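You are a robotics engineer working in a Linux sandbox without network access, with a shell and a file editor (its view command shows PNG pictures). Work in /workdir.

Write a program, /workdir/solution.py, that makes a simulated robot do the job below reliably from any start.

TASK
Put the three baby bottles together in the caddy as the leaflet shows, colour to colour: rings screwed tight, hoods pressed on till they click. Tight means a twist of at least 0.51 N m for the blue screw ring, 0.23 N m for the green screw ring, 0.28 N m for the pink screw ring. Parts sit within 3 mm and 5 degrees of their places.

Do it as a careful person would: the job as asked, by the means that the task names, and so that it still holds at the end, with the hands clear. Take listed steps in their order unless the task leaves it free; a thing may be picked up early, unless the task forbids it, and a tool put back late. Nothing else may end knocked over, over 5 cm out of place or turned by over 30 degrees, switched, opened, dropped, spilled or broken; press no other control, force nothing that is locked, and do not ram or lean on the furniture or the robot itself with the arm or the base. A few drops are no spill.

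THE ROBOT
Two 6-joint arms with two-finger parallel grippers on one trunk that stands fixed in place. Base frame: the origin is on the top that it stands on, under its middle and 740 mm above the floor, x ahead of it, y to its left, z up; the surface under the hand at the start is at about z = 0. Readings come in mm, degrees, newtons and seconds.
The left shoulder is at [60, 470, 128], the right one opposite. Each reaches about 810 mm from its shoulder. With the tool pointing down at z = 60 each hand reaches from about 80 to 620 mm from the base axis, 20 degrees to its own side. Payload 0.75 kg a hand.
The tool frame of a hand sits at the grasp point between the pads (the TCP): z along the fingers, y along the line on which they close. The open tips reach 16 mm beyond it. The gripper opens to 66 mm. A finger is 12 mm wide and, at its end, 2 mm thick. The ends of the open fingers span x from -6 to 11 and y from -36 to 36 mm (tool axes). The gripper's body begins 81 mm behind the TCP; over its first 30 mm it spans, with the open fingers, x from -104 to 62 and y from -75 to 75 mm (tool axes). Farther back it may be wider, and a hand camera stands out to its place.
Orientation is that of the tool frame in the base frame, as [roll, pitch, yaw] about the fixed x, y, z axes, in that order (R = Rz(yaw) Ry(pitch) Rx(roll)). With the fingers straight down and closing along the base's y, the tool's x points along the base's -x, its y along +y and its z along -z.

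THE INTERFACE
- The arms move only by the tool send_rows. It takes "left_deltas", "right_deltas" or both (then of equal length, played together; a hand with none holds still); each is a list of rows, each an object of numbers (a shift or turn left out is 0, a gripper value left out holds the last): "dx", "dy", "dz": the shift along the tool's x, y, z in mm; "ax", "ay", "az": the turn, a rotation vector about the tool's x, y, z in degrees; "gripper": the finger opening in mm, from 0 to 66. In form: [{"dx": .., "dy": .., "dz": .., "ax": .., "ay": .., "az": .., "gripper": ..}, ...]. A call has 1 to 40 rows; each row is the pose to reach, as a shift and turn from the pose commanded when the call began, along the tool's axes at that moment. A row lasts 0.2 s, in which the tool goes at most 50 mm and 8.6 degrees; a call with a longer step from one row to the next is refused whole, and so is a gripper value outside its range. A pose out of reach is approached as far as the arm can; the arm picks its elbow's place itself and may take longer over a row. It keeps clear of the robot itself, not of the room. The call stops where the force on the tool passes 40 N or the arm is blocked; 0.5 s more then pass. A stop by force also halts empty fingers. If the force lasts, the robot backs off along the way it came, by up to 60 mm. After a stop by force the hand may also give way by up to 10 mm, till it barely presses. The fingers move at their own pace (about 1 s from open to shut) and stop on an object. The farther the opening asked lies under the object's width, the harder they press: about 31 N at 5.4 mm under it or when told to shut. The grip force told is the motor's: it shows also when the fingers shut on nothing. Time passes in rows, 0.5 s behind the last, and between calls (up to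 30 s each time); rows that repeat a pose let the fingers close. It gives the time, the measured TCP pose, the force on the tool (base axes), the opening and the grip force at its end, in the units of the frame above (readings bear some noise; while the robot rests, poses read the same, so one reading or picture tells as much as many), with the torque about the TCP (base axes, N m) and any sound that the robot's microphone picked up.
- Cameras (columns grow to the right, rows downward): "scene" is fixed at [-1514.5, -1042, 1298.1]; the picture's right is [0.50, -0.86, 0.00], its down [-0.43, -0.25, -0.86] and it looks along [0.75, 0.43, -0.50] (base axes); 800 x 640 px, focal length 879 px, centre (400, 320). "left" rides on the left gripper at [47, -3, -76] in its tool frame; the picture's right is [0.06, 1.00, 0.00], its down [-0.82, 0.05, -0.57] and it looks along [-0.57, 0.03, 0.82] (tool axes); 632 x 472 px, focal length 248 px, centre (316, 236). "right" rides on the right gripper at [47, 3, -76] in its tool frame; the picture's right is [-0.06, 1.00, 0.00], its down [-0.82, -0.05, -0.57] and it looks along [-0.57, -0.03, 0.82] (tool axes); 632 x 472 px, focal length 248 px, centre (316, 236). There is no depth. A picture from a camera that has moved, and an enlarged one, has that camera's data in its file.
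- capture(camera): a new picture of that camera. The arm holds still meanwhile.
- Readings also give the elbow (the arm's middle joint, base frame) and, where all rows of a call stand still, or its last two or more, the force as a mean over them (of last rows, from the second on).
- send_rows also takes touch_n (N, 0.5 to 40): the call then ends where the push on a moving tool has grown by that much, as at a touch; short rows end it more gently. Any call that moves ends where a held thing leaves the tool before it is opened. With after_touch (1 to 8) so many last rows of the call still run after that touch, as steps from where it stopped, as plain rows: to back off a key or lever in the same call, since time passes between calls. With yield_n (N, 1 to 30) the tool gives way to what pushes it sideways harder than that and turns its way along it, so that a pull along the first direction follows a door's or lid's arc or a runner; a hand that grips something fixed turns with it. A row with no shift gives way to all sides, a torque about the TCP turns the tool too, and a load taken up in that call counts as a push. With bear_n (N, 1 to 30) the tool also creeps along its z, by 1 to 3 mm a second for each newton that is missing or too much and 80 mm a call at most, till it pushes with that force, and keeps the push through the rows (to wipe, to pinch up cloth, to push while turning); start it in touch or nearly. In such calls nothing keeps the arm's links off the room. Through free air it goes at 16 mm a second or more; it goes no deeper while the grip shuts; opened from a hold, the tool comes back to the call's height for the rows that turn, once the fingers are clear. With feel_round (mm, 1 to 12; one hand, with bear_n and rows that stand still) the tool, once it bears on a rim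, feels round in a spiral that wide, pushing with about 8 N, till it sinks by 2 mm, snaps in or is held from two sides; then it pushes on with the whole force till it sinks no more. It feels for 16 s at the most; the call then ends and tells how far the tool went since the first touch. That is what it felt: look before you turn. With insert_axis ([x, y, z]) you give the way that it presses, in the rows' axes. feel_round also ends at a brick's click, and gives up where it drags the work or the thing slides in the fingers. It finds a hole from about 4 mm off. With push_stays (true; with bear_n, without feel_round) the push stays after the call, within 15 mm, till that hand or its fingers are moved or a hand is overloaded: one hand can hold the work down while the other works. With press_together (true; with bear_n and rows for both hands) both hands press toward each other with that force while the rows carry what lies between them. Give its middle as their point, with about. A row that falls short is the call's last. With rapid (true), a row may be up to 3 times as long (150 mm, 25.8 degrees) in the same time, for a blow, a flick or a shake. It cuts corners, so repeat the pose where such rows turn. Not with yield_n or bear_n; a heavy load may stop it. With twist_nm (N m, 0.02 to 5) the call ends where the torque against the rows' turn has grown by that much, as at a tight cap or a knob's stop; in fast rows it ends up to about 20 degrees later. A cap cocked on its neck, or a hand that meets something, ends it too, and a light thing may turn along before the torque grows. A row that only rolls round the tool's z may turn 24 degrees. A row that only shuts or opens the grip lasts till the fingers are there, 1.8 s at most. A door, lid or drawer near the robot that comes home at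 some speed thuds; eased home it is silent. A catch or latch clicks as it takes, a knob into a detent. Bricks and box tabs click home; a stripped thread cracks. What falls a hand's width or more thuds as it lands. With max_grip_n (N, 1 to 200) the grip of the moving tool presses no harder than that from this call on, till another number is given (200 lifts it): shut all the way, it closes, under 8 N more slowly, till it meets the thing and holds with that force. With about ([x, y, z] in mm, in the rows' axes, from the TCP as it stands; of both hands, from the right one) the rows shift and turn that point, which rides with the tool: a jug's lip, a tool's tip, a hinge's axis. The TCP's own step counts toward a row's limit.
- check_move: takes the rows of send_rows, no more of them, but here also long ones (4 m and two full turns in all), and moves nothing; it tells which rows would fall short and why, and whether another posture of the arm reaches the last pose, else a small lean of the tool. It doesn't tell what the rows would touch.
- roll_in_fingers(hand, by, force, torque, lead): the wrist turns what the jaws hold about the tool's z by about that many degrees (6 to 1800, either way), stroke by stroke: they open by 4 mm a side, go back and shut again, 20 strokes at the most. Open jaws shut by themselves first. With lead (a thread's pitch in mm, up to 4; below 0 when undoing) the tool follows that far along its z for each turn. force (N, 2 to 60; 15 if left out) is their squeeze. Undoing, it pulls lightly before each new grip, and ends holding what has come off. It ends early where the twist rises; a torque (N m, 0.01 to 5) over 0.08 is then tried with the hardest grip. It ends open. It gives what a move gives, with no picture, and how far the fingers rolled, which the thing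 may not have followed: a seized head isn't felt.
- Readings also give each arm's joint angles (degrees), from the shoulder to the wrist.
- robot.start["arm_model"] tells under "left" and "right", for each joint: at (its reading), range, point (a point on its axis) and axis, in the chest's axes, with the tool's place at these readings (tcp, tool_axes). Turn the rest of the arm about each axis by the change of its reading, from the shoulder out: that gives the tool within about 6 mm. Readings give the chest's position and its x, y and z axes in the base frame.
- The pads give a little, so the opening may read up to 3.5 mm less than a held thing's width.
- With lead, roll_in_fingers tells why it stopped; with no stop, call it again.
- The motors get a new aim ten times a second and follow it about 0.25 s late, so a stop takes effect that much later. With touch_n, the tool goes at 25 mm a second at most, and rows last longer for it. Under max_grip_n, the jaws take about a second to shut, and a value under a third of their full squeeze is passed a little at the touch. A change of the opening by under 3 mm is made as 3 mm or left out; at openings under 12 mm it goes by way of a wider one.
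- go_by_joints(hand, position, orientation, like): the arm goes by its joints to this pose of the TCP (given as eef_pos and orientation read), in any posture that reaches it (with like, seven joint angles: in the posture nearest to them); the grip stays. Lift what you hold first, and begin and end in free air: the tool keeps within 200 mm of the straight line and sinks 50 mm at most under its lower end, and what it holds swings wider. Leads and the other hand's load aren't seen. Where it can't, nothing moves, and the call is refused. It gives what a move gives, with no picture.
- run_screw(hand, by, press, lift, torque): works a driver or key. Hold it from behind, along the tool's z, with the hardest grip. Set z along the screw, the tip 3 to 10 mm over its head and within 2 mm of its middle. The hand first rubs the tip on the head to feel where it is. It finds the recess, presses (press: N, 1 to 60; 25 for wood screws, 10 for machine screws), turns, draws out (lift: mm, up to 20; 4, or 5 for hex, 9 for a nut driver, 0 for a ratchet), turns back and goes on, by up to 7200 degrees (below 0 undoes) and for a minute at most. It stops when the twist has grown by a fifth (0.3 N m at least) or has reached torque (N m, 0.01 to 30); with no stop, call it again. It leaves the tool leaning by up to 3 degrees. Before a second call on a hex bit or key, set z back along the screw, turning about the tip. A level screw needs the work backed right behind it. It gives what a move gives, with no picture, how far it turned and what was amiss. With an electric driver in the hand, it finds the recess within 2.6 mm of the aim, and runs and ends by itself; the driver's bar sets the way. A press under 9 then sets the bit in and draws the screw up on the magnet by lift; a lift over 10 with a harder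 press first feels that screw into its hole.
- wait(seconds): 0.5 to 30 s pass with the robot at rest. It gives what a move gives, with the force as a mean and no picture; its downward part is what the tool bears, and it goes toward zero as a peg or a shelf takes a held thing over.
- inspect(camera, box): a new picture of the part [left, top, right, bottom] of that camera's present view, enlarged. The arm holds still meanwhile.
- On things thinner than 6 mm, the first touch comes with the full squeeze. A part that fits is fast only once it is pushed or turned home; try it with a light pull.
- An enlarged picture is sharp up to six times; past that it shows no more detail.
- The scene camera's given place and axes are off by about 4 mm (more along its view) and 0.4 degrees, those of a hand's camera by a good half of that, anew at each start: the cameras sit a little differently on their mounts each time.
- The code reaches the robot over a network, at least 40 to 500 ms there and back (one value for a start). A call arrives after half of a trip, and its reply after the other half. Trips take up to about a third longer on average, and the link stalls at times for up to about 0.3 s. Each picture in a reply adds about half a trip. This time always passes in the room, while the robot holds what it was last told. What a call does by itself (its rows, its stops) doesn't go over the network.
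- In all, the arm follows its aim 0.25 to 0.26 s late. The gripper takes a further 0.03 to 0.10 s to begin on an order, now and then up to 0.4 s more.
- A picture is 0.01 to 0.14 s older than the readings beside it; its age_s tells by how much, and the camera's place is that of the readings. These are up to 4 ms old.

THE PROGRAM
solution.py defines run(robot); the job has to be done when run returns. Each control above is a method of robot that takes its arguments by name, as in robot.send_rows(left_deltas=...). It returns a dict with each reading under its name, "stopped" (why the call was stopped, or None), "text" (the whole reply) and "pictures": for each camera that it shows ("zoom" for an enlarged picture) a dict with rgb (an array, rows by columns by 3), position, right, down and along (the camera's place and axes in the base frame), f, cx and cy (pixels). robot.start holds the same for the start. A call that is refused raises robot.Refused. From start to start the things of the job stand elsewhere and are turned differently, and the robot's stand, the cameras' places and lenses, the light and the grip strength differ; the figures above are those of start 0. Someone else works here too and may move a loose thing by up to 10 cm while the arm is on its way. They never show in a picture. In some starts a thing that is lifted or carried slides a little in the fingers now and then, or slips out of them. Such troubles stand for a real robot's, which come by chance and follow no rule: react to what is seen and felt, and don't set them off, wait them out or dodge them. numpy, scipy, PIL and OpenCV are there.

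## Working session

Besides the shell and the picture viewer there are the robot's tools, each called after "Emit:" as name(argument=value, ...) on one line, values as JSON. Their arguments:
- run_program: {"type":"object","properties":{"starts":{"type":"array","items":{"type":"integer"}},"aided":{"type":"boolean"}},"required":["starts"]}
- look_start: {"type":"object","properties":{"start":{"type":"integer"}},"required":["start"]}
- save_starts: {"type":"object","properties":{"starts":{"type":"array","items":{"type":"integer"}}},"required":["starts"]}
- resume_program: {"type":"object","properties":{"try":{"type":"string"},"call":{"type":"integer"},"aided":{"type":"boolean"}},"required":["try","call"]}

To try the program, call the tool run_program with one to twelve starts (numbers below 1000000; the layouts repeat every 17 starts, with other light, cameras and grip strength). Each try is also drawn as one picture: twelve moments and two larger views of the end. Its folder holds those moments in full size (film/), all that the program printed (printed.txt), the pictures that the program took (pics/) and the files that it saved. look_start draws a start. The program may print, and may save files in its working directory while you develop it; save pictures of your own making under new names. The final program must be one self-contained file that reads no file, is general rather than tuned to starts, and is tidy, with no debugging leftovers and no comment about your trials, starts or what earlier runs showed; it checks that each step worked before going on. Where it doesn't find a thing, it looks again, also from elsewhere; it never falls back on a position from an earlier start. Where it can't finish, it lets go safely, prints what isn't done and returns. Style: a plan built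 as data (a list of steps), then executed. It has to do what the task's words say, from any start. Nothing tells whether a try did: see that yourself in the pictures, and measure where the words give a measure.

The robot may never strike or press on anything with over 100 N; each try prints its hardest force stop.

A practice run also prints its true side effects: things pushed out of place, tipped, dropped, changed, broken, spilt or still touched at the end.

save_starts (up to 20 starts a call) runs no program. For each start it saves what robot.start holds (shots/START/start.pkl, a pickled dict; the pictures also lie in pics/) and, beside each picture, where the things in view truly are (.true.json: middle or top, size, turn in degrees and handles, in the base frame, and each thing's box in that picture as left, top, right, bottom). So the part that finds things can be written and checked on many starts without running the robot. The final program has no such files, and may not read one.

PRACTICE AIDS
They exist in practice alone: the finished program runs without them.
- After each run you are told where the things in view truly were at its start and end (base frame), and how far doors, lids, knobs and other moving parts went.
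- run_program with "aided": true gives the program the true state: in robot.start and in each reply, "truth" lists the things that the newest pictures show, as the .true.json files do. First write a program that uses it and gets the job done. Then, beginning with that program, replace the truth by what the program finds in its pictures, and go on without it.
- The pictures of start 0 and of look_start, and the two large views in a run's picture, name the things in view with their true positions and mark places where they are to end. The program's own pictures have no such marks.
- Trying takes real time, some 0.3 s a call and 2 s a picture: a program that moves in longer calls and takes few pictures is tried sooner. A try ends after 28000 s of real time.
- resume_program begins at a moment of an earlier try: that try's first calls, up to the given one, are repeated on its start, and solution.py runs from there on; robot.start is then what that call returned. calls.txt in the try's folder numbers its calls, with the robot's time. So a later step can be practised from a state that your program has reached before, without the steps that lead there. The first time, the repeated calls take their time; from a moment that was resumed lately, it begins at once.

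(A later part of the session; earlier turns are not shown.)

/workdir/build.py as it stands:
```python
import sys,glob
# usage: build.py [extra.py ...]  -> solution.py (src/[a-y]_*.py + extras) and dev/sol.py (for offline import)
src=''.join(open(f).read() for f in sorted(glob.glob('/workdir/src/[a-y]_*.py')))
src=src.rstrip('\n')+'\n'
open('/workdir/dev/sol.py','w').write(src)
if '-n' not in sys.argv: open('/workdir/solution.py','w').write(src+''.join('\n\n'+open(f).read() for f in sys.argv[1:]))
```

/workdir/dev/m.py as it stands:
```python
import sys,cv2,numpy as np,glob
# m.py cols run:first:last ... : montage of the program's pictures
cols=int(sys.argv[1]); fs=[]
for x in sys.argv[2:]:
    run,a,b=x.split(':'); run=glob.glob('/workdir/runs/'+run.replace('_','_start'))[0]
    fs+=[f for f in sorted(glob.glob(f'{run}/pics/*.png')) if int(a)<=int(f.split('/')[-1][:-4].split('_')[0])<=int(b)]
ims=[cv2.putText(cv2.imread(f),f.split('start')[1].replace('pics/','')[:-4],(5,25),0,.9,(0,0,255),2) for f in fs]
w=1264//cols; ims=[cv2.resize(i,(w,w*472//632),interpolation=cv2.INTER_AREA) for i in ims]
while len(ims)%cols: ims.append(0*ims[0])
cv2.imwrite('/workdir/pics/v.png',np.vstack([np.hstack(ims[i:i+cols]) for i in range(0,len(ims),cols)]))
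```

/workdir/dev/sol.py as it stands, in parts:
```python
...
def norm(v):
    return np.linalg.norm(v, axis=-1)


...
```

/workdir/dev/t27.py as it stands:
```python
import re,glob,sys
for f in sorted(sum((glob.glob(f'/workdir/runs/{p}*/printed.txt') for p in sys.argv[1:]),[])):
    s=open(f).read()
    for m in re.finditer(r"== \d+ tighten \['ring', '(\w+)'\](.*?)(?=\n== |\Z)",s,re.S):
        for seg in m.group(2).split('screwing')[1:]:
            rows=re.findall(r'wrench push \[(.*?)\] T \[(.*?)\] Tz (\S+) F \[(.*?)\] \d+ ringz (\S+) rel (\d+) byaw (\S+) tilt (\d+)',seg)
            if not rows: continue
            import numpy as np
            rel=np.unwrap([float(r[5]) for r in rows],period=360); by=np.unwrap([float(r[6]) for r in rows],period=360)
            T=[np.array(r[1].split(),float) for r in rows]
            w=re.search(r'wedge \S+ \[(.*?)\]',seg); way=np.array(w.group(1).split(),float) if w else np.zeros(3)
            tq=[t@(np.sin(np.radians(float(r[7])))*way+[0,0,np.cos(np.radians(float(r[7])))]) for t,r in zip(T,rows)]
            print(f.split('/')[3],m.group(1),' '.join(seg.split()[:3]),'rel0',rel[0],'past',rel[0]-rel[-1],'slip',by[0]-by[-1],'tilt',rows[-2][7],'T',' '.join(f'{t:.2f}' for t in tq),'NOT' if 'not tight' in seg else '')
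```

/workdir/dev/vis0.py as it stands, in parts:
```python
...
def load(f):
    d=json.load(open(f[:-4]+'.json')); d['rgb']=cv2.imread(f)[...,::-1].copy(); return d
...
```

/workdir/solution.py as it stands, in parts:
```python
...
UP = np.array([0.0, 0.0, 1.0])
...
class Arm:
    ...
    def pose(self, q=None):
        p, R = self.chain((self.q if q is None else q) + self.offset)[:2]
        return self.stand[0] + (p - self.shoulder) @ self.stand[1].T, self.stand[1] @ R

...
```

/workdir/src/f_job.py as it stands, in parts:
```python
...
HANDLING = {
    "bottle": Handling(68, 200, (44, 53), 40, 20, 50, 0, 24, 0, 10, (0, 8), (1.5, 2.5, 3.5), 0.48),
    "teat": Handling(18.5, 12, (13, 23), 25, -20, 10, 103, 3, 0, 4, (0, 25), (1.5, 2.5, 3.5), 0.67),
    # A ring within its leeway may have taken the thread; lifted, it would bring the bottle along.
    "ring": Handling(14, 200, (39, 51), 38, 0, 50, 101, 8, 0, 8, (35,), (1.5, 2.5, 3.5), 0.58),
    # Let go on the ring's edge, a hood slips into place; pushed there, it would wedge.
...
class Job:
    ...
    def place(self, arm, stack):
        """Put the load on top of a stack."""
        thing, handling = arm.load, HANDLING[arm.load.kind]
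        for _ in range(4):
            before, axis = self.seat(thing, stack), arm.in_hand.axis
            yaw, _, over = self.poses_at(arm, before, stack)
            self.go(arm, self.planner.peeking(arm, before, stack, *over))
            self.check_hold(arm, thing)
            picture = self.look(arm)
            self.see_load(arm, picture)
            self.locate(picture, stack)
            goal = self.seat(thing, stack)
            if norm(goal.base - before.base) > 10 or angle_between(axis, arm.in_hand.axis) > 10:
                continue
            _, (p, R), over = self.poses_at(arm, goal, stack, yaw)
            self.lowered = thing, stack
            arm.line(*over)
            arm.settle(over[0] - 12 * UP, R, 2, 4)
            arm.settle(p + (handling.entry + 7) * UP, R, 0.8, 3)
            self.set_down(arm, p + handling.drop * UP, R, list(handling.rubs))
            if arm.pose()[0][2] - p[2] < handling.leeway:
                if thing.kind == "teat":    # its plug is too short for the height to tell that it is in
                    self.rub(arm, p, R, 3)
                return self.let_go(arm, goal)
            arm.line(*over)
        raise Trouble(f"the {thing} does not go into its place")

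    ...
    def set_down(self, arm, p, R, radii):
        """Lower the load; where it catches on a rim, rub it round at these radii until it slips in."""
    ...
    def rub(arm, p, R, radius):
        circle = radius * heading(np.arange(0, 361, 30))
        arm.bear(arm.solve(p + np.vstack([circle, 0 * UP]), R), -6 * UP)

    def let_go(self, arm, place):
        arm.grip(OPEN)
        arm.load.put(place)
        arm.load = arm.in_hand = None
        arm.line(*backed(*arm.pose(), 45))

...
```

```bash
cd /workdir; for n in 1 2; do awk '/TROUBLE/,/^== 8/' runs/070_start$n/printed.txt | grep -v "see_load" | cut -c1-170 | head -19; echo; done; grep -B6 -A8 "TROUBLE 163" runs/070_start16/printed.txt | cut -c1-170;  python3 dev/t27.py 070 2>&1 | tail -20 | cut -c1-200
```

```text
TROUBLE 225 the teat does not sit in its place
  [231] notice teat False [425.7 -38.2 132.5] axis [0. 0. 1.] | [424.0, -38.0, 135.0] yaw 57.0 tilt 18
  [231] fit bottle locate sup 0.79 seen 0.83 d [-0.2 -0.   0. ] -> [425.5 -38.1  62.9] tilt 0.2 | [421.0, -37.0, 63.0] yaw 158.0 tilt 0
  [234] notice teat False [425.7 -38.2 132.5] axis [0. 0. 1.] | [424.0, -38.0, 135.0] yaw 57.0 tilt 18
  [234] fit bottle locate sup 0.77 seen 0.85 d [ 2.6 -1.3 -0. ] -> [428.  -39.6  62.8] tilt 0.2 | [421.0, -37.0, 63.0] yaw 158.0 tilt 0
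  [237] notice teat False [425.7 -38.2 132.5] axis [0. 0. 1.] | [424.0, -38.0, 135.0] yaw 57.0 tilt 18
  [237] fit bottle locate sup 0.85 seen 0.85 d [-0.2 -0.8 -0.4] -> [427.9 -40.3  62.5] tilt 0.1 | [421.0, -37.0, 63.0] yaw 158.0 tilt 0
  [237] examine teat True
  [237] search teat [427.1 -39.7 131.8] axis [-0.2   0.17  0.97] tilt 15 | [424.0, -38.0, 135.0] yaw 57.0 tilt 18
  [241] fit bottle locate sup 0.51 seen 1.00 d [ 5.9 -6.8  0.6] -> [433.9 -47.2  63.4] tilt 15.0 | [421.0, -37.0, 63.0] yaw 158.0 tilt 0
  [244] fit bottle locate sup 0.66 seen 1.00 d [-3.5  3.   1.6] -> [430.2 -44.1  64.4] tilt 14.9 | [421.0, -37.0, 63.0] yaw 158.0 tilt 0
  [249] picked teat left lean -30 gap 18.5 | [422.0, -38.0, 166.0] yaw 49.0 tilt 19
  [252] load [377.7 -16.4 155.8] tilt 0.4 gap 18.5
  [252] fit bottle locate sup 0.86 seen 0.81 d [-2.8  0.9  0.7] -> [427.5 -43.2  63.6] tilt 0.1 | [421.0, -37.0, 63.0] yaw 158.0 tilt 0
  [255] down 3 at [429.4 -44.  113.3] F [ 3.  -3.8  5.9] | [423.0, -40.0, 136.0] yaw 48.0 tilt 5
  [256] down 1 at [429.5 -44.2 111.3] F [ 3.2 -5.3  5.2] | [423.0, -40.0, 135.0] yaw 48.0 tilt 5
  [259] placed teat at [427.6 -43.1 132.5] | [423.0, -39.0, 133.0] yaw 45.0 tilt 0
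  [262] fit teat locate sup 0.82 seen 1.00 d [0.9 3.  0.2] -> [428.9 -40.3 132.7] tilt 0.3 | [423.0, -39.0, 133.0] yaw 45.0 tilt 0
  [262] fit teat check_top sup 0.87 seen 0.87 d [ 0.7 -0.3  0.5] -> [429.1 -40.4 133. ] tilt 1.1 | [423.0, -39.0, 133.0] yaw 45.0 tilt 0

TROUBLE 192 the teat does not sit in its place
  [198] notice teat False [324.8 -39.3 132.5] axis [0. 0. 1.] | [329.0, -36.0, 134.0] yaw 10.0 tilt 9
  [198] fit bottle locate sup 0.89 seen 0.84 d [ 0.7  1.  -0.1] -> [325.6 -38.4  62.7] tilt 0.1 | [330.0, -37.0, 63.0] yaw -57.0 tilt 0
  [201] notice teat False [324.8 -39.3 132.5] axis [0. 0. 1.] | [329.0, -36.0, 134.0] yaw 10.0 tilt 9
  [201] fit bottle locate sup 0.72 seen 0.85 d [ 1.4 -0.1  0.5] -> [327.  -38.4  63.3] tilt 0.1 | [330.0, -37.0, 63.0] yaw -57.0 tilt 0
  [204] notice teat False [324.8 -39.3 132.5] axis [0. 0. 1.] | [329.0, -36.0, 134.0] yaw 10.0 tilt 9
  [204] fit bottle locate sup 0.74 seen 0.85 d [0.1 0.4 0.8] -> [327.  -38.   63.6] tilt 0.1 | [330.0, -37.0, 63.0] yaw -57.0 tilt 0
  [204] examine teat True
  [204] search teat [327.2 -39.1 131.8] axis [ 0.04 -0.25  0.97] tilt 15 | [329.0, -36.0, 134.0] yaw 10.0 tilt 9
  [210] fit bottle locate sup 0.62 seen 1.00 d [-0.5  2.3 -0.1] -> [326.5 -35.8  62.7] tilt 15.1 | [330.0, -37.0, 63.0] yaw -57.0 tilt 0
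  [213] fit bottle locate sup 0.78 seen 1.00 d [ 0.7 -0.8 -0.1] -> [327.  -36.5  62.8] tilt 15.1 | [330.0, -37.0, 63.0] yaw -57.0 tilt 0
  [218] picked teat right lean -20 gap 18.2 | [332.0, -37.0, 172.0] yaw -4.0 tilt 11
  [221] load [313.6 -83.3 161.6] tilt 0.0 gap 18.2
  [221] fit bottle locate sup 0.90 seen 0.93 d [-1.5  0.7  0.8] -> [325.5 -35.8  63.6] tilt 0.3 | [329.0, -36.0, 63.0] yaw -64.0 tilt 0
  [226] down 3 at [326.4 -35.9 113.2] F [0.6 2.5 5.3] | [331.0, -35.0, 135.0] yaw 6.0 tilt 4
  [227] down 1 at [326.6 -35.  110.9] F [ 4.6  5.2 10.6] | [331.0, -34.0, 133.0] yaw 5.0 tilt 1
  [230] placed teat at [325.7 -35.9 132.5] | [329.0, -36.0, 133.0] yaw 3.0 tilt 0
  [233] fit teat locate sup 0.85 seen 1.00 d [-0.5 -1.6 -0.3] -> [325.  -37.2 132.2] tilt 0.2 | [329.0, -36.0, 133.0] yaw 3.0 tilt 0
  [233] fit teat check_top sup 0.90 seen 0.93 d [-0.4  0.7 -0.5] -> [324.9 -36.9 132. ] tilt 0.8 | [329.0, -36.0, 133.0] yaw 3.0 tilt 0

  [158] fit teat locate sup 0.76 seen 1.00 d [-0.1 -0.6  0.9] -> [ 314.8 -203.7  133.4] tilt 0.0 | [323.0, -200.0, 133.0] yaw -91.0 tilt 0
  [158] fit teat check_top sup 0.93 seen 0.96 d [0.2 0.2 1.1] -> [ 315.  -203.7  133.6] tilt 1.1 | [323.0, -200.0, 133.0] yaw -91.0 tilt 0
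== 6 put ['teat', 'green'] n=158 real 368
  [163] fit teat look sup 0.00 seen 1.00 d [0. 0. 0.] -> [451.8 149.7  19.5] tilt 0.0 | [398.0, 178.0, 20.0] yaw -21.0 tilt 0
  [163] notice teat False [451.8 149.7  19.5] axis [0. 0. 1.] | [398.0, 178.0, 20.0] yaw -21.0 tilt 0
  [163] fit teat locate sup 0.00 seen 1.00 d [0. 0. 0.] -> [451.8 149.7  19.5] tilt 0.0 | [398.0, 178.0, 20.0] yaw -21.0 tilt 0
TROUBLE 163 the teat is not where it was
  [169] notice teat True [376.2 181.7  19.5] axis [0. 0. 1.] | [380.0, 185.0, 20.0] yaw -16.0 tilt 0
  [169] search teat [376.2 181.7  19.5] axis [0. 0. 1.] tilt 0 | [380.0, 185.0, 20.0] yaw -16.0 tilt 0
  [173] fit teat locate sup 1.00 seen 1.00 d [-0.   1.1  0.4] -> [376.2 182.9  19.9] tilt 0.0 | [380.0, 185.0, 20.0] yaw -16.0 tilt 0
  [176] fit teat locate sup 1.00 seen 1.00 d [-0.1 -0.1  0.7] -> [376.1 182.8  20.2] tilt 0.0 | [380.0, 185.0, 20.0] yaw -16.0 tilt 0
  [181] picked teat left lean -30 gap 18.4 | [380.0, 185.0, 56.0] yaw -16.0 tilt 0
  [185] fit teat see_load sup 0.89 seen 0.51 d [-0.1  1.7  0.6] -> [302.2 -59.  160.6] tilt 1.1 | [308.0, -55.0, 162.0] yaw 174.0 tilt 1
  [185] fit teat see_load sup 0.65 seen 0.53 d [ 0.1  0.6 -0.5] -> [302.4 -60.2 156.9] tilt 0.5 | [308.0, -55.0, 162.0] yaw 174.0 tilt 1
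  [185] fit teat see_load sup 1.00 seen 0.54 d [-0.4  0.1 -0.6] -> [301.9 -60.7 154.3] tilt 0.3 | [308.0, -55.0, 162.0] yaw 174.0 tilt 1
070_start1 blue right lean 0 rel0 115.0 past 11.0 slip 11.0 tilt 13 T 0.03 0.08 0.24 0.44 0.49 0.75 0.64 0.01 0.01 -0.17 0.51 0.58 0.62 0.64 0.75 0.89 -0.01 
070_start1 green right lean 0 rel0 39.0 past 4.0 slip 0.0 tilt 12 T 0.01 0.23 0.27 0.36 0.40 0.00 
070_start1 pink right lean 20 rel0 62.0 past 5.0 slip 7.0 tilt 11 T 0.14 -0.03 0.23 0.27 0.29 0.51 0.09 0.13 -0.07 0.48 0.45 0.42 0.40 0.43 0.37 0.28 0.29 0.11 0.04 0.06 0.47 0.48 0.51 0.12 
070_start10 blue right lean 0 rel0 344.0 past 11.0 slip 18.0 tilt 14 T -0.09 -0.11 0.28 0.48 0.67 0.73 0.72 0.67 0.03 -0.03 -0.17 0.46 0.74 0.58 0.59 0.55 0.58 0.63 -0.02 -0.04 -0.09 0.72 0.89 -0.03 
070_start10 green right lean 0 rel0 34.0 past 4.0 slip 8.0 tilt 12 T 0.03 -0.06 0.22 0.25 0.32 0.37 0.37 0.42 -0.01 
070_start10 pink right lean 0 rel0 64.0 past 6.0 slip 9.0 tilt 12 T 0.01 -0.14 0.24 0.27 0.33 0.38 0.36 0.46 0.51 -0.02 
070_start11 blue right lean 0 rel0 251.0 past 8.0 slip 1.0 tilt 13 T -0.07 0.25 0.35 0.57 0.69 0.78 0.04 
070_start11 green right lean 0 rel0 256.0 past 6.0 slip 8.0 tilt 12 T 0.00 -0.01 0.15 0.21 0.33 0.30 0.37 0.55 -0.02 
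070_start11 pink right lean 20 rel0 88.0 past 5.0 slip 1.0 tilt 11 T 0.02 -0.14 0.16 0.52 0.08 0.11 -0.20 0.20 0.51 0.10 
070_start14 blue left lean 0 rel0 254.0 past 9.0 slip 7.0 tilt 14 T -0.05 -0.15 0.11 0.33 0.38 0.44 0.05 -0.05 -0.30 0.62 0.75 0.86 0.01 
070_start14 green right lean 0 rel0 41.0 past 4.0 slip 0.0 tilt 12 T -0.02 0.22 0.26 0.43 -0.09 
070_start14 pink right lean 0 rel0 356.0 past 7.0 slip 3.0 tilt 13 T 0.07 0.01 0.29 0.30 0.36 0.45 0.56 -0.00 
070_start16 blue right lean 0 rel0 265.0 past 9.0 slip 4.0 tilt 13 T 0.01 0.05 0.25 0.32 0.51 0.81 0.01 
070_start2 blue left lean 10 rel0 281.0 past 8.0 slip 2.0 tilt 13 T 0.07 -0.15 0.32 0.53 0.74 0.87 0.07 
070_start2 green right lean 0 rel0 126.0 past 6.0 slip 8.0 tilt 11 T 0.01 0.06 0.24 0.22 0.24 0.35 0.30 0.34 0.41 -0.03 
070_start2 pink right lean 0 rel0 122.0 past 6.0 slip 5.0 tilt 11 T -0.01 -0.02 0.22 0.29 0.34 0.36 0.45 -0.02 
```

```bash
cd /workdir; cat > /tmp/e2.py <<'E'
import sys; sys.path.insert(0,'dev'); from ed import *
f='f_job.py'
sub(f,'''        thing, handling = arm.load, HANDLING[arm.load.kind]
        for _ in range(4):
''','''        thing, gripped, handling = arm.load, arm.in_hand, HANDLING[arm.load.kind]
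        for _ in range(4):
''')
sub(f,'''                if thing.kind == "teat":    # its plug is too short for the height to tell that it is in
                    self.rub(arm, p, R, 3)
''','''                if thing.kind == "teat":
                    self.work_in(arm, p, R, (gripped.base - arm.in_hand.base) @ gripped.axis)
''')
sub(f,'''    def let_go(self, arm, place):
''','''    def work_in(self, arm, p, R, slid):
        """Rub a teat into the mouth: its plug is too short for the height to tell that it is in."""
        if slid > 2:        # its faint outline may have deceived: feel for the mouth
            self.set_down(arm, p - slid * UP, R, [])
            p = np.r_[p[:2], min(p[2], arm.pose()[0][2])]
        self.rub(arm, p, R, 3)

    def let_go(self, arm, place):
''')
E
python3 /tmp/e2.py; python3 build.py; python3 -m pyflakes solution.py 2>&1 | head; grep -n "def place" -A58 solution.py | sed -n '/def place(self/,$p' | head -75; grep -c "truth\|pickle\|open(" solution.py; cp solution.py keep/v071.py
```

```text
python3.13: No module named pyflakes
592:    def place(self):
593-        self.tool = self.arm.pose(self.q)
594-        self.eye, self.axes = self.arm.camera(*self.tool)
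595-        self.hidden = np.zeros(self.arm.pixels, np.float32)
596-        for side in (-1, 1):
597-            corners = (FINGER_OUTLINE + [0, self.gap / 2, 0]) * [1, side, 1]
598-            pixels = self.project(self.tool[0] + corners @ self.tool[1].T)
599-            cv2.fillPoly(self.hidden, [pixels.astype(np.int32)], 1)
600-        self.hidden = cv2.dilate(self.hidden, np.ones((7, 7)))
601-        self.hidden[[0, -1]] = self.hidden[:, [0, -1]] = 1
602-
603-    def project(self, points):
604-        d = (points - self.eye) @ self.axes
605-        return self.centre + self.focal * d[..., :2] / np.maximum(d[..., 2:], 1)
606-
607-    def rays(self, pixels):
608-        return unit(np.insert((pixels - self.centre) / self.focal, 2, 1, -1) @ self.axes.T)
609-
610-    def ground(self, pixels, z=0.0):
611-        rays = self.rays(pixels)
612-        return self.eye + rays * (z - self.eye[2]) / np.minimum(rays[..., 2:], -1e-3)
613-
614-    @staticmethod
615-    def sample(image, pixels):
616-        at = (pixels - 0.5).astype(np.float32).reshape(len(pixels), -1, 2)
617-        values = cv2.remap(image, at, None, cv2.INTER_LINEAR, borderMode=cv2.BORDER_REPLICATE)
618-        return values.reshape(pixels.shape[:-1] + image.shape[2:])
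619-
620-    def contour(self, things, others=()):
621-        """The outline points that show: in space, in the picture, their normals and thing.
622-
623-        Last comes the share of the outline that they are."""
624-        parts, whole = [], 0
625-        for index, thing in enumerate(things):
626-            points, outward = thing.outline(self.eye, 1.2 * norm(thing.middle - self.eye) / 200 + 0.6)
627-            rays, far = unit(points - self.eye), norm(points - self.eye)
628-            keep = np.ones(len(points), bool)
629-            for mate in things:
630-                if mate is not thing:
631-                    keep &= ~mate.hides(self.eye, unit(points + 2 * outward - self.eye))
632-            whole += keep.sum()
633-            for other in others:
634-                keep &= ~other.hides(self.eye, rays, far - 2)
635-            pixels = self.project(points)
636-            keep &= (rays @ self.axes[:, 2] > 0.3) & (abs(pixels - self.centre) < self.centre - 3).all(1)
637-            tangent = unit(self.project(points + 0.1 * np.cross(outward, rays)) - pixels)
638-            normals = tangent[:, ::-1] * [-1, 1]
639-            normals *= np.sign(np.sum(normals * (self.project(points + 0.1 * outward) - pixels), 1))[:, None]
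640-            parts.append([a[keep] for a in (points, pixels, normals, np.full(len(keep), index))])
641-        return *map(np.concatenate, zip(*parts)), max(whole, 1)
642-
643-    def share_seen(self, things, others):
644-        _, pixels, _, _, whole = self.contour(things, others)
645-        return (self.sample(self.hidden, pixels) == 0).sum() / whole if len(pixels) else 0.0
646-
647-
648-class Picture(View):
649-    """A hand camera's picture, with maps of how much each pixel looks like each colour."""
650-
--
1095:def place_poses(goal, under, in_hand, yaw, lean):
1096-    """Tool poses that hold a part at its goal, and over it."""
1097-    R = grasp(goal, yaw, lean)[1] @ swing(in_hand.axis, pointing(0, lean).T @ UP)
1098-    p = goal.base - R @ in_hand.base
1099-    rise = max([t.at(t.height)[2] - goal.base[2] for t in under] + [0]) + 20
1100-    return (p, R), (p + rise * UP, R)
1101-
1102-
1103-class Planner:
1104-    """Chooses hands, grasps and places by the room that they leave."""
1105-
1106-    def __init__(self, room):
1107-        self.room = room
1108-        self.setbacks = 0
1109-
0
```

Emit:
run_program(starts=[273,274,282,283,286,288])

```text
start 273: the program ran to its end; ended at 974 s after 637 calls; force stops 0; side effects: none; picture: runs/071_start273/film.png
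truly, at the start (base frame, mm): bottle caddy middle [410.0, -120.0, 17.0], turned 82.0 degrees; blue baby bottle middle [211.0, -388.0, 53.0], turned -100.0 degrees; bottle teat middle [350.0, 200.0, 20.0], turned -134.0 degrees; green baby bottle middle [262.0, 0.0, 53.0], turned 112.0 degrees; bottle teat middle [432.0, 118.0, 20.0], turned 159.0 degrees; pink baby bottle middle [318.0, -408.0, 53.0], turned 38.0 degrees; bottle teat middle [188.0, 33.0, 20.0], turned -171.0 degrees; blue screw ring middle [274.0, -247.0, 8.0], turned -178.0 degrees; blue bottle hood middle [186.0, -604.0, 26.0], turned 77.0 degrees; green screw ring middle [107.0, 146.0, 8.0], turned 60.0 degrees; green bottle hood middle [528.0, -329.0, 26.0], turned 97.0 degrees; pink screw ring middle [347.0, 287.0, 8.0], turned -138.0 degrees; pink bottle hood middle [341.0, -550.0, 26.0], turned 17.0 degrees; baby bottle leaflet middle [618.0, -64.0, 133.0], turned -83.0 degrees
truly, at the end (base frame, mm): bottle caddy middle [404.0, -125.0, 17.0], turned 84.0 degrees; blue baby bottle middle [395.0, -209.0, 63.0], turned 113.0 degrees; bottle teat middle [412.0, -42.0, 132.0], turned -75.0 degrees; green baby bottle middle [404.0, -125.0, 63.0], turned -82.0 degrees; bottle teat middle [404.0, -126.0, 132.0], turned -7.0 degrees; pink baby bottle middle [413.0, -42.0, 63.0], turned 21.0 degrees; bottle teat middle [396.0, -209.0, 132.0], turned 42.0 degrees; blue screw ring middle [395.0, -209.0, 113.0], turned -147.0 degrees; blue bottle hood middle [395.0, -209.0, 135.0], turned 164.0 degrees; green screw ring middle [404.0, -125.0, 113.0], turned -50.0 degrees; green bottle hood middle [404.0, -125.0, 135.0], turned 176.0 degrees; pink screw ring middle [413.0, -42.0, 113.0], turned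 79.0 degrees; pink bottle hood middle [413.0, -42.0, 135.0], turned 177.0 degrees
all three bottles are put together

start 274: the program ran to its end; ended at 1147 s after 608 calls; force stops 0; side effects: none; picture: runs/071_start274/film.png
truly, at the start (base frame, mm): bottle caddy middle [329.0, -37.0, 17.0], turned -89.0 degrees; blue baby bottle middle [68.0, -242.0, 53.0], turned 71.0 degrees; bottle teat middle [422.0, 284.0, 20.0], turned -22.0 degrees; green baby bottle middle [293.0, -240.0, 53.0], turned -98.0 degrees; bottle teat middle [303.0, 145.0, 20.0], turned 51.0 degrees; pink baby bottle middle [380.0, -363.0, 53.0], turned -108.0 degrees; bottle teat middle [243.0, 321.0, 20.0], turned -62.0 degrees; blue screw ring middle [436.0, 10.0, 8.0], turned 123.0 degrees; blue bottle hood middle [211.0, 37.0, 26.0], turned 52.0 degrees; green screw ring middle [390.0, 170.0, 8.0], turned -171.0 degrees; green bottle hood middle [315.0, -468.0, 26.0], turned -9.0 degrees; pink screw ring middle [212.0, 126.0, 8.0], turned -71.0 degrees; pink bottle hood middle [172.0, -257.0, 26.0], turned -63.0 degrees; baby bottle leaflet middle [621.0, 75.0, 133.0], turned -96.0 degrees
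truly, at the end (base frame, mm): bottle caddy middle [328.0, -39.0, 17.0], turned -89.0 degrees; blue baby bottle middle [326.0, 46.0, 63.0], turned -119.0 degrees; bottle teat middle [327.0, -39.0, 132.0], turned -120.0 degrees; green baby bottle middle [328.0, -39.0, 63.0], turned 155.0 degrees; pink baby bottle middle [330.0, -123.0, 63.0], turned -179.0 degrees; bottle teat middle [329.0, -122.0, 132.0], turned -76.0 degrees; blue screw ring middle [326.0, 46.0, 113.0], turned 152.0 degrees; blue bottle hood middle [326.0, 46.0, 135.0], turned 63.0 degrees; green screw ring middle [328.0, -39.0, 113.0], turned -77.0 degrees; green bottle hood middle [328.0, -39.0, 135.0], turned 42.0 degrees; pink screw ring middle [330.0, -123.0, 113.0], turned -51.0 degrees; pink bottle hood middle [330.0, -123.0, 135.0], turned -71.0 degrees
all three bottles are put together

start 282: the program ran to its end; ended at 1034 s after 623 calls; force stops 1, the hardest at 40 N; side effects: none; picture: runs/071_start282/film.png
truly, at the start (base frame, mm): bottle caddy middle [272.0, -91.0, 17.0], turned -176.0 degrees; blue baby bottle middle [280.0, -212.0, 53.0], turned 121.0 degrees; bottle teat middle [304.0, 37.0, 20.0], turned 132.0 degrees; green baby bottle middle [271.0, -361.0, 53.0], turned -163.0 degrees; bottle teat middle [217.0, 257.0, 20.0], turned 27.0 degrees; pink baby bottle middle [352.0, -364.0, 53.0], turned -140.0 degrees; bottle teat middle [345.0, 280.0, 20.0], turned -157.0 degrees; blue screw ring middle [318.0, 353.0, 8.0], turned 119.0 degrees; blue bottle hood middle [377.0, 39.0, 26.0], turned 84.0 degrees; green screw ring middle [114.0, 234.0, 8.0], turned 27.0 degrees; green bottle hood middle [499.0, -263.0, 26.0], turned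 -145.0 degrees; pink screw ring middle [141.0, 348.0, 8.0], turned 174.0 degrees; pink bottle hood middle [59.0, -131.0, 26.0], turned -107.0 degrees; baby bottle leaflet middle [577.0, 89.0, 133.0], turned -99.0 degrees
truly, at the end (base frame, mm): bottle caddy middle [271.0, -92.0, 17.0], turned -176.0 degrees; blue baby bottle middle [356.0, -86.0, 63.0], turned -24.0 degrees; bottle teat middle [355.0, -86.0, 132.0], turned -37.0 degrees; green baby bottle middle [272.0, -92.0, 63.0], turned 114.0 degrees; pink baby bottle middle [187.0, -98.0, 63.0], turned -145.0 degrees; bottle teat middle [187.0, -98.0, 132.0], turned 177.0 degrees; blue screw ring middle [356.0, -86.0, 113.0], turned -57.0 degrees; blue bottle hood middle [356.0, -86.0, 135.0], turned 77.0 degrees; green screw ring middle [272.0, -92.0, 113.0], turned 150.0 degrees; green bottle hood middle [272.0, -92.0, 135.0], turned -77.0 degrees; pink screw ring middle [187.0, -98.0, 113.0], turned -25.0 degrees; pink bottle hood middle [187.0, -98.0, 135.0], turned 171.0 degrees
put ring green: the left hand was stopped: stopped in row 1 (left hand): the force on the tool passed its limit at 40 N (the readings are from after the stop); the commanded pose is now the measured one
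all three bottles are put together

start 283: the program ran to its end; ended at 1123 s after 723 calls; force stops 1, the hardest at 40 N; side effects: none; picture: runs/071_start283/film.png
truly, at the start (base frame, mm): bottle caddy middle [323.0, -52.0, 17.0], turned 95.0 degrees; blue baby bottle middle [97.0, -64.0, 53.0], turned -156.0 degrees; bottle teat middle [291.0, 297.0, 20.0], turned -58.0 degrees; green baby bottle middle [332.0, 183.0, 53.0], turned -47.0 degrees; pink baby bottle middle [450.0, -261.0, 53.0], turned 13.0 degrees; bottle teat middle [411.0, 36.0, 20.0], turned -97.0 degrees; blue screw ring middle [101.0, 300.0, 8.0], turned 88.0 degrees; blue bottle hood middle [50.0, -269.0, 26.0], turned 56.0 degrees; green screw ring middle [419.0, 419.0, 8.0], turned -77.0 degrees; green bottle hood middle [453.0, -367.0, 26.0], turned -118.0 degrees; pink screw ring middle [409.0, 320.0, 8.0], turned 18.0 degrees; pink bottle hood middle [235.0, -338.0, 26.0], turned 145.0 degrees; baby bottle leaflet middle [614.0, 137.0, 133.0], turned -91.0 degrees
truly, at the end (base frame, mm): bottle caddy middle [312.0, -69.0, 17.0], turned 93.0 degrees; blue baby bottle middle [317.0, -152.0, 63.0], turned 33.0 degrees; green baby bottle middle [312.0, -68.0, 63.0], turned 158.0 degrees; pink baby bottle middle [307.0, 14.0, 63.0], turned 128.0 degrees; blue bottle hood middle [317.0, -152.0, 135.0], turned -22.0 degrees; green screw ring middle [312.0, -68.0, 113.0], turned 48.0 degrees; green bottle hood middle [312.0, -68.0, 135.0], turned -134.0 degrees; pink screw ring middle [307.0, 14.0, 113.0], turned -161.0 degrees; pink bottle hood middle [307.0, 14.0, 135.0], turned 81.0 degrees
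tighten ring pink: the pink ring is not tight
all three bottles are put together

start 286: the program ran to its end; ended at 953 s after 591 calls; force stops 0; side effects: none; picture: runs/071_start286/film.png
truly, at the start (base frame, mm): bottle caddy middle [332.0, -25.0, 17.0], turned -94.0 degrees; blue baby bottle middle [330.0, -273.0, 53.0], turned 10.0 degrees; bottle teat middle [256.0, 233.0, 20.0], turned -163.0 degrees; green baby bottle middle [176.0, -80.0, 53.0], turned -137.0 degrees; bottle teat middle [197.0, 5.0, 20.0], turned 69.0 degrees; pink baby bottle middle [435.0, -298.0, 53.0], turned -64.0 degrees; bottle teat middle [230.0, 109.0, 20.0], turned -54.0 degrees; blue screw ring middle [397.0, 216.0, 8.0], turned 137.0 degrees; blue bottle hood middle [229.0, -277.0, 26.0], turned -165.0 degrees; green screw ring middle [432.0, 102.0, 8.0], turned 38.0 degrees; green bottle hood middle [364.0, -540.0, 26.0], turned -125.0 degrees; pink screw ring middle [418.0, 372.0, 8.0], turned -166.0 degrees; pink bottle hood middle [346.0, -369.0, 26.0], turned 48.0 degrees; baby bottle leaflet middle [602.0, 36.0, 133.0], turned -94.0 degrees
truly, at the end (base frame, mm): bottle caddy middle [334.0, -30.0, 17.0], turned -97.0 degrees; blue baby bottle middle [343.0, 54.0, 63.0], turned -97.0 degrees; bottle teat middle [324.0, -115.0, 132.0], turned -178.0 degrees; green baby bottle middle [334.0, -30.0, 63.0], turned 73.0 degrees; bottle teat middle [334.0, -31.0, 132.0], turned -74.0 degrees; pink baby bottle middle [324.0, -114.0, 63.0], turned -133.0 degrees; blue screw ring middle [343.0, 54.0, 113.0], turned 143.0 degrees; blue bottle hood middle [343.0, 54.0, 135.0], turned 107.0 degrees; green screw ring middle [334.0, -30.0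, 113.0], turned 107.0 degrees; green bottle hood middle [334.0, -30.0, 135.0], turned -51.0 degrees; pink screw ring middle [324.0, -114.0, 113.0], turned -142.0 degrees; pink bottle hood middle [324.0, -114.0, 135.0], turned 150.0 degrees
all three bottles are put together

start 288: the program ran to its end; ended at 977 s after 565 calls; force stops 0; side effects: none; picture: runs/071_start288/film.png
truly, at the start (base frame, mm): bottle caddy middle [307.0, -118.0, 17.0], turned 101.0 degrees; blue baby bottle middle [38.0, -271.0, 53.0], turned -119.0 degrees; bottle teat middle [456.0, 154.0, 20.0], turned -48.0 degrees; green baby bottle middle [324.0, -304.0, 53.0], turned -70.0 degrees; bottle teat middle [190.0, -206.0, 20.0], turned -80.0 degrees; pink baby bottle middle [374.0, -493.0, 53.0], turned 35.0 degrees; bottle teat middle [312.0, 223.0, 20.0], turned 7.0 degrees; blue screw ring middle [440.0, -24.0, 8.0], turned -57.0 degrees; blue bottle hood middle [202.0, -622.0, 26.0], turned 66.0 degrees; green screw ring middle [373.0, 134.0, 8.0], turned -141.0 degrees; green bottle hood middle [310.0, -398.0, 26.0], turned -154.0 degrees; pink screw ring middle [67.0, -89.0, 8.0], turned -22.0 degrees; pink bottle hood middle [420.0, -409.0, 26.0], turned 15.0 degrees; baby bottle leaflet middle [608.0, -204.0, 133.0], turned -92.0 degrees
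truly, at the end (base frame, mm): bottle caddy middle [306.0, -129.0, 17.0], turned 99.0 degrees; blue baby bottle middle [320.0, -213.0, 63.0], turned 100.0 degrees; bottle teat middle [305.0, -129.0, 132.0], turned -131.0 degrees; green baby bottle middle [305.0, -129.0, 63.0], turned 101.0 degrees; bottle teat middle [319.0, -213.0, 132.0], turned 136.0 degrees; pink baby bottle middle [292.0, -47.0, 63.0], turned -112.0 degrees; bottle teat middle [291.0, -46.0, 132.0], turned -24.0 degrees; blue screw ring middle [320.0, -213.0, 113.0], turned -7.0 degrees; blue bottle hood middle [320.0, -213.0, 135.0], turned 166.0 degrees; green screw ring middle [305.0, -129.0, 113.0], turned -9.0 degrees; green bottle hood middle [305.0, -129.0, 135.0], turned -163.0 degrees; pink screw ring middle [292.0, -47.0, 113.0], turned 1.0 degrees; pink bottle hood middle [292.0, -47.0, 135.0], turned 4.0 degrees; baby bottle leaflet middle [608.0, -204.0, 133.0], turned -92.0 degrees
all three bottles are put together
```

```bash
cd /workdir; d=runs/071_start282; grep -n "go_by_joints" $d/calls.txt | head; python3 - <<'E'
import re
for r in ('282','283'):
    L=[l.split() for l in open(f'/workdir/runs/071_start{r}/calls.txt')]
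    g=[i for i,l in enumerate(L) if l[-1]=='go_by_joints']
    for i in g: print(r,' '.join(f"{l[0]}:{l[1]}:{l[-1][:4]}" for l in L[max(i-22,0):i+3]))
E
ls $d/pics | grep png | tr '\n' ' '
```

```text
1:1 0.9 s go_by_joints
4:4 5.1 s go_by_joints
339:339 546.6 s go_by_joints
282 1:0.9:go_b 2:1.1:chec 3:4.2:send
282 1:0.9:go_b 2:1.1:chec 3:4.2:send 4:5.1:go_b 5:5.3:chec 6:8.2:send
282 317:516.9:send 318:518.1:send 319:519.9:send 320:520.1:chec 321:521.8:send 322:522.0:capt 323:522.6:chec 324:526.7:send 325:526.9:chec 326:531.8:send 327:533.5:send 328:533.7:capt 329:535.0:send 330:536.3:send 331:536.5:capt 332:537.9:send 333:539.2:send 334:540.3:send 335:541.5:send 336:542.6:send 337:543.9:send 338:545.6:send 339:546.6:go_b 340:546.8:chec 341:551.6:send
283 1:0.8:go_b 2:1.0:chec 3:3.4:send
283 1:0.8:go_b 2:1.0:chec 3:3.4:send 4:4.3:go_b 5:4.4:chec 6:7.3:send
283 567:905.1:send 568:906.1:send 569:907.2:send 570:908.9:send 571:910.0:send 572:911.2:send 573:912.9:send 574:914.5:send 575:915.6:send 576:916.6:send 577:917.6:send 578:918.7:send 579:919.8:send 580:921.6:send 581:922.6:send 582:923.9:send 583:925.3:send 584:926.6:send 585:928.2:send 586:929.3:send 587:930.3:send 588:931.8:send 589:932.6:go_b 590:932.8:chec 591:934.8:send
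000_left.png 000_right.png 000_scene.png 008_left.png 012_left.png 015_left.png 020_left.png 023_left.png 027_left.png 032_left.png 035_left.png 039_right.png 042_right.png 046_right.png 051_right.png 054_right.png 058_right.png 063_right.png 066_right.png 070_right.png 074_right.png 084_right.png 099_right.png 104_right.png 107_right.png 118_right.png 132_right.png 135_right.png 138_right.png 148_right.png 162_right.png 166_right.png 169_right.png 181_right.png 196_right.png 203_left.png 206_left.png 215_left.png 227_left.png 230_left.png 234_left.png 242_left.png 255_left.png 258_left.png 261_left.png 275_left.png 291_left.png 298_right.png 363_right.png 370_left.png 373_left.png 385_left.png 388_left.png 397_left.png 410_left.png 417_right.png 468_right.png 473_left.png 476_left.png 485_left.png 503_left.png 509_right.png 559_right.png 562_right.png 565_right.png 575_right.png 587_right.png 591_right.png 599_right.png 602_right.png 605_right.png 613_right.png 626_right.png 629_right.png 638_right.png 641_right.png 644_right.png 652_right.png 663_right.png 666_right.png 675_right.png 
```

View /workdir/runs/071_start282/film.png

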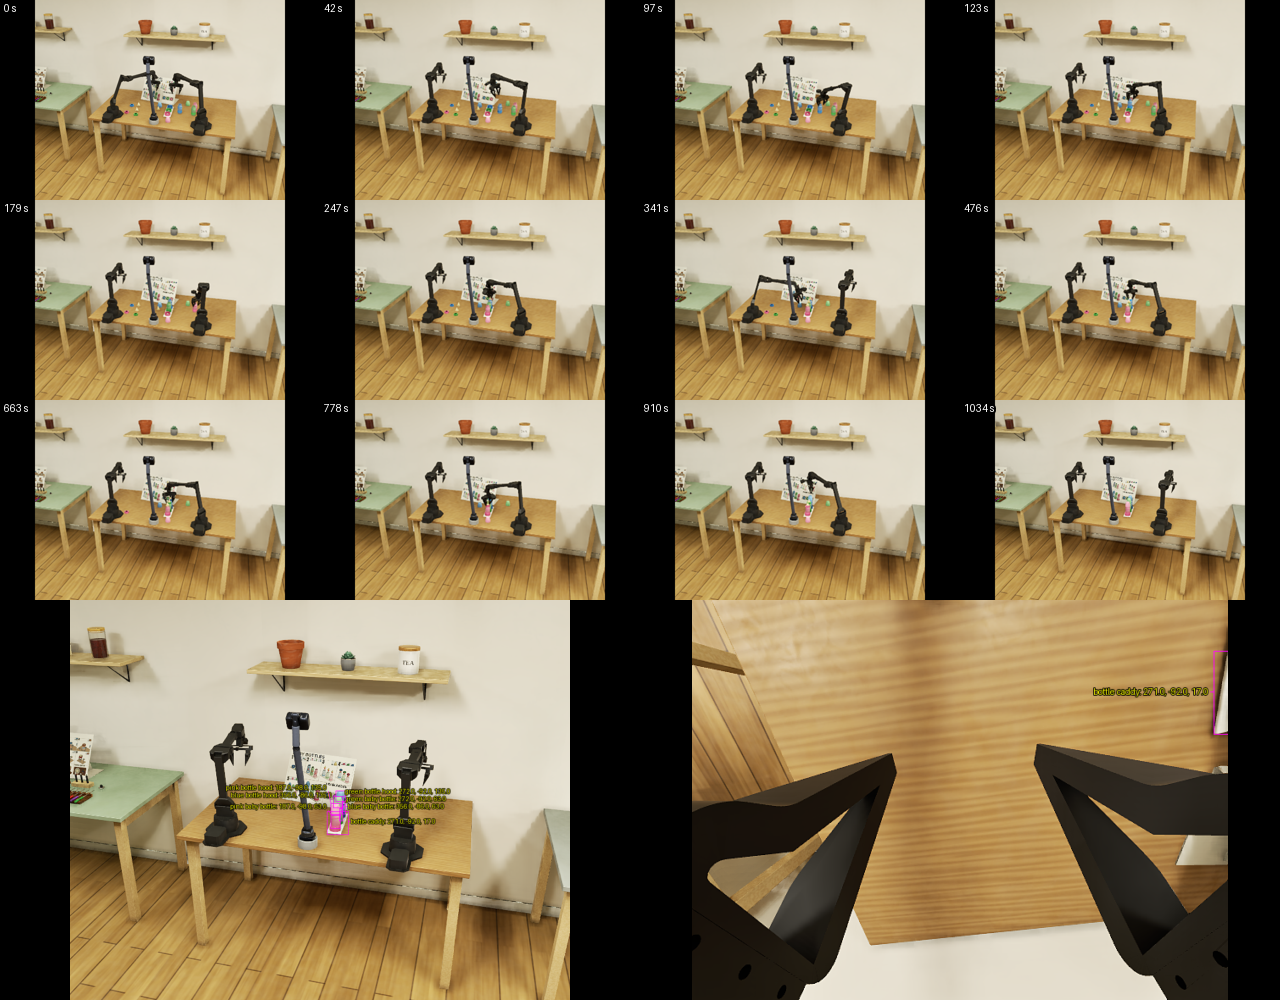

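```bash
cd /workdir; python3 dev/m.py 2 071_282:370:388; python3 - <<'E'
import json,numpy as np
for n in (370,373,385,388):
    d=json.load(open(f'/workdir/runs/071_start282/pics/{n}_left.json')); print(n,np.round(d['position']),np.round(d['along'],2),np.round(d['right'],2))
E
grep -A9 "^== 10" runs/070_start10/printed.txt | cut -c1-160; python3 - <<'E'
import pickle,numpy as np,glob
# force readings in free air and at grasps, all aided runs of 070
for d in sorted(glob.glob('/workdir/runs/070_*')):
    L=pickle.load(open(d+'/log.pkl','rb')); out=[]
    for e in L:
        r=e['reply']
        for h in ('left','right'):
            if e['name']=='send_rows' and h+'_deltas' in e['args']:
                F=np.linalg.norm(r[h+'_contact_force']); p=np.array(r[h+'_eef_pos'])
                if F>20 and p[2]<60: out.append((e['n'],h[0],p.round().tolist(),np.round(r[h+'_contact_force']).tolist()))
    print(d[-12:],out[:6])
E
```

```text
370 [193. 279. 140.] [-0.69 -0.4  -0.6 ] [ 0.51 -0.86 -0.  ]
373 [183. 276. 110.] [-0.69 -0.4  -0.6 ] [ 0.51 -0.86 -0.  ]
385 [120. 232. 166.] [ 0.29  0.02 -0.96] [-0.    1.    0.02]
388 [109. 232. 138.] [ 0.29  0.03 -0.96] [-0.01  1.    0.03]
== 10 put ['ring', 'green'] n=338 real 1089
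  [344] fit ring locate sup 0.78 seen 1.00 d [ 1.1 -1.1 -0.4] -> [113.2 231.9   7.6] tilt 0.0 | [114.0, 234.0, 8.0] yaw 27.0 tilt 0
  [347] fit ring locate sup 0.76 seen 1.00 d [ 0.2 -0.2 -0. ] -> [113.4 231.7   8. ] tilt 0.1 | [114.0, 234.0, 8.0] yaw 27.0 tilt 0
  [352] picked green ring left lean 20 gap 46.1 | [114.0, 231.0, 46.0] yaw 15.0 tilt 1
  [356] fit ring see_load sup 0.92 seen 0.80 d [ 0.4 -1.   0.9] -> [303.  -80.6 180.6] tilt 1.1 | [303.0, -81.0, 180.0] yaw 94.0 tilt 1
  [356] fit ring see_load sup 0.94 seen 0.81 d [ 0.6 -1.6  2.6] -> [303.3 -81.2 179.8] tilt 1.5 | [303.0, -81.0, 180.0] yaw 94.0 tilt 1
  [356] fit ring see_load sup 0.14 seen 0.84 d [ 0.1 -0.5  0.2] -> [302.7 -80.1 174.9] tilt 0.2 | [303.0, -81.0, 180.0] yaw 94.0 tilt 1
  [356] fit ring see_load sup 0.20 seen 0.88 d [-0. -0. -0.] -> [302.6 -79.6 172.2] tilt 0.2 | [303.0, -81.0, 180.0] yaw 94.0 tilt 1
  [356] fit ring see_load sup 0.17 seen 0.89 d [ 0.1 -0.6  0.4] -> [302.8 -80.2 170.1] tilt 0.4 | [303.0, -81.0, 180.0] yaw 94.0 tilt 1
  [356] load [303.  -80.6 180.6] tilt 1.1 gap 46.1
s/070_start1 [(165, 'r', [412.0, 94.0, 46.0], [-8.0, -18.0, -0.0]), (167, 'r', [416.0, 98.0, 39.0], [-10.0, -19.0, 0.0]), (168, 'r', [424.0, 104.0, 26.0], [-12.0, -19.0, 0.0]), (169, 'r', [429.0, 108.0, 19.0], [-11.0, -21.0, 2.0]), (193, 'l', [369.0, 191.0, 56.0], [16.0, -14.0, -2.0]), (195, 'l', [365.0, 194.0, 49.0], [15.0, -14.0, -3.0])]
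/070_start10 [(521, 'r', [377.0, 36.0, 48.0], [-12.0, -20.0, 0.0]), (522, 'r', [378.0, 40.0, 31.0], [-13.0, -20.0, -0.0])]
/070_start11 [(181, 'r', [418.0, 24.0, 37.0], [-18.0, -19.0, -0.0]), (185, 'r', [409.0, 32.0, 11.0], [14.0, 16.0, -3.0]), (194, 'r', [411.0, 35.0, 56.0], [14.0, 15.0, -3.0]), (195, 'r', [411.0, 35.0, 58.0], [22.0, 22.0, -0.0]), (217, 'r', [419.0, 22.0, 40.0], [-18.0, -18.0, 1.0]), (219, 'r', [410.0, 35.0, 16.0], [-17.0, -19.0, 1.0])]
/070_start14 []
/070_start16 []
s/070_start2 [(426, 'r', [212.0, 126.0, 23.0], [-7.0, -20.0, 1.0])]
```

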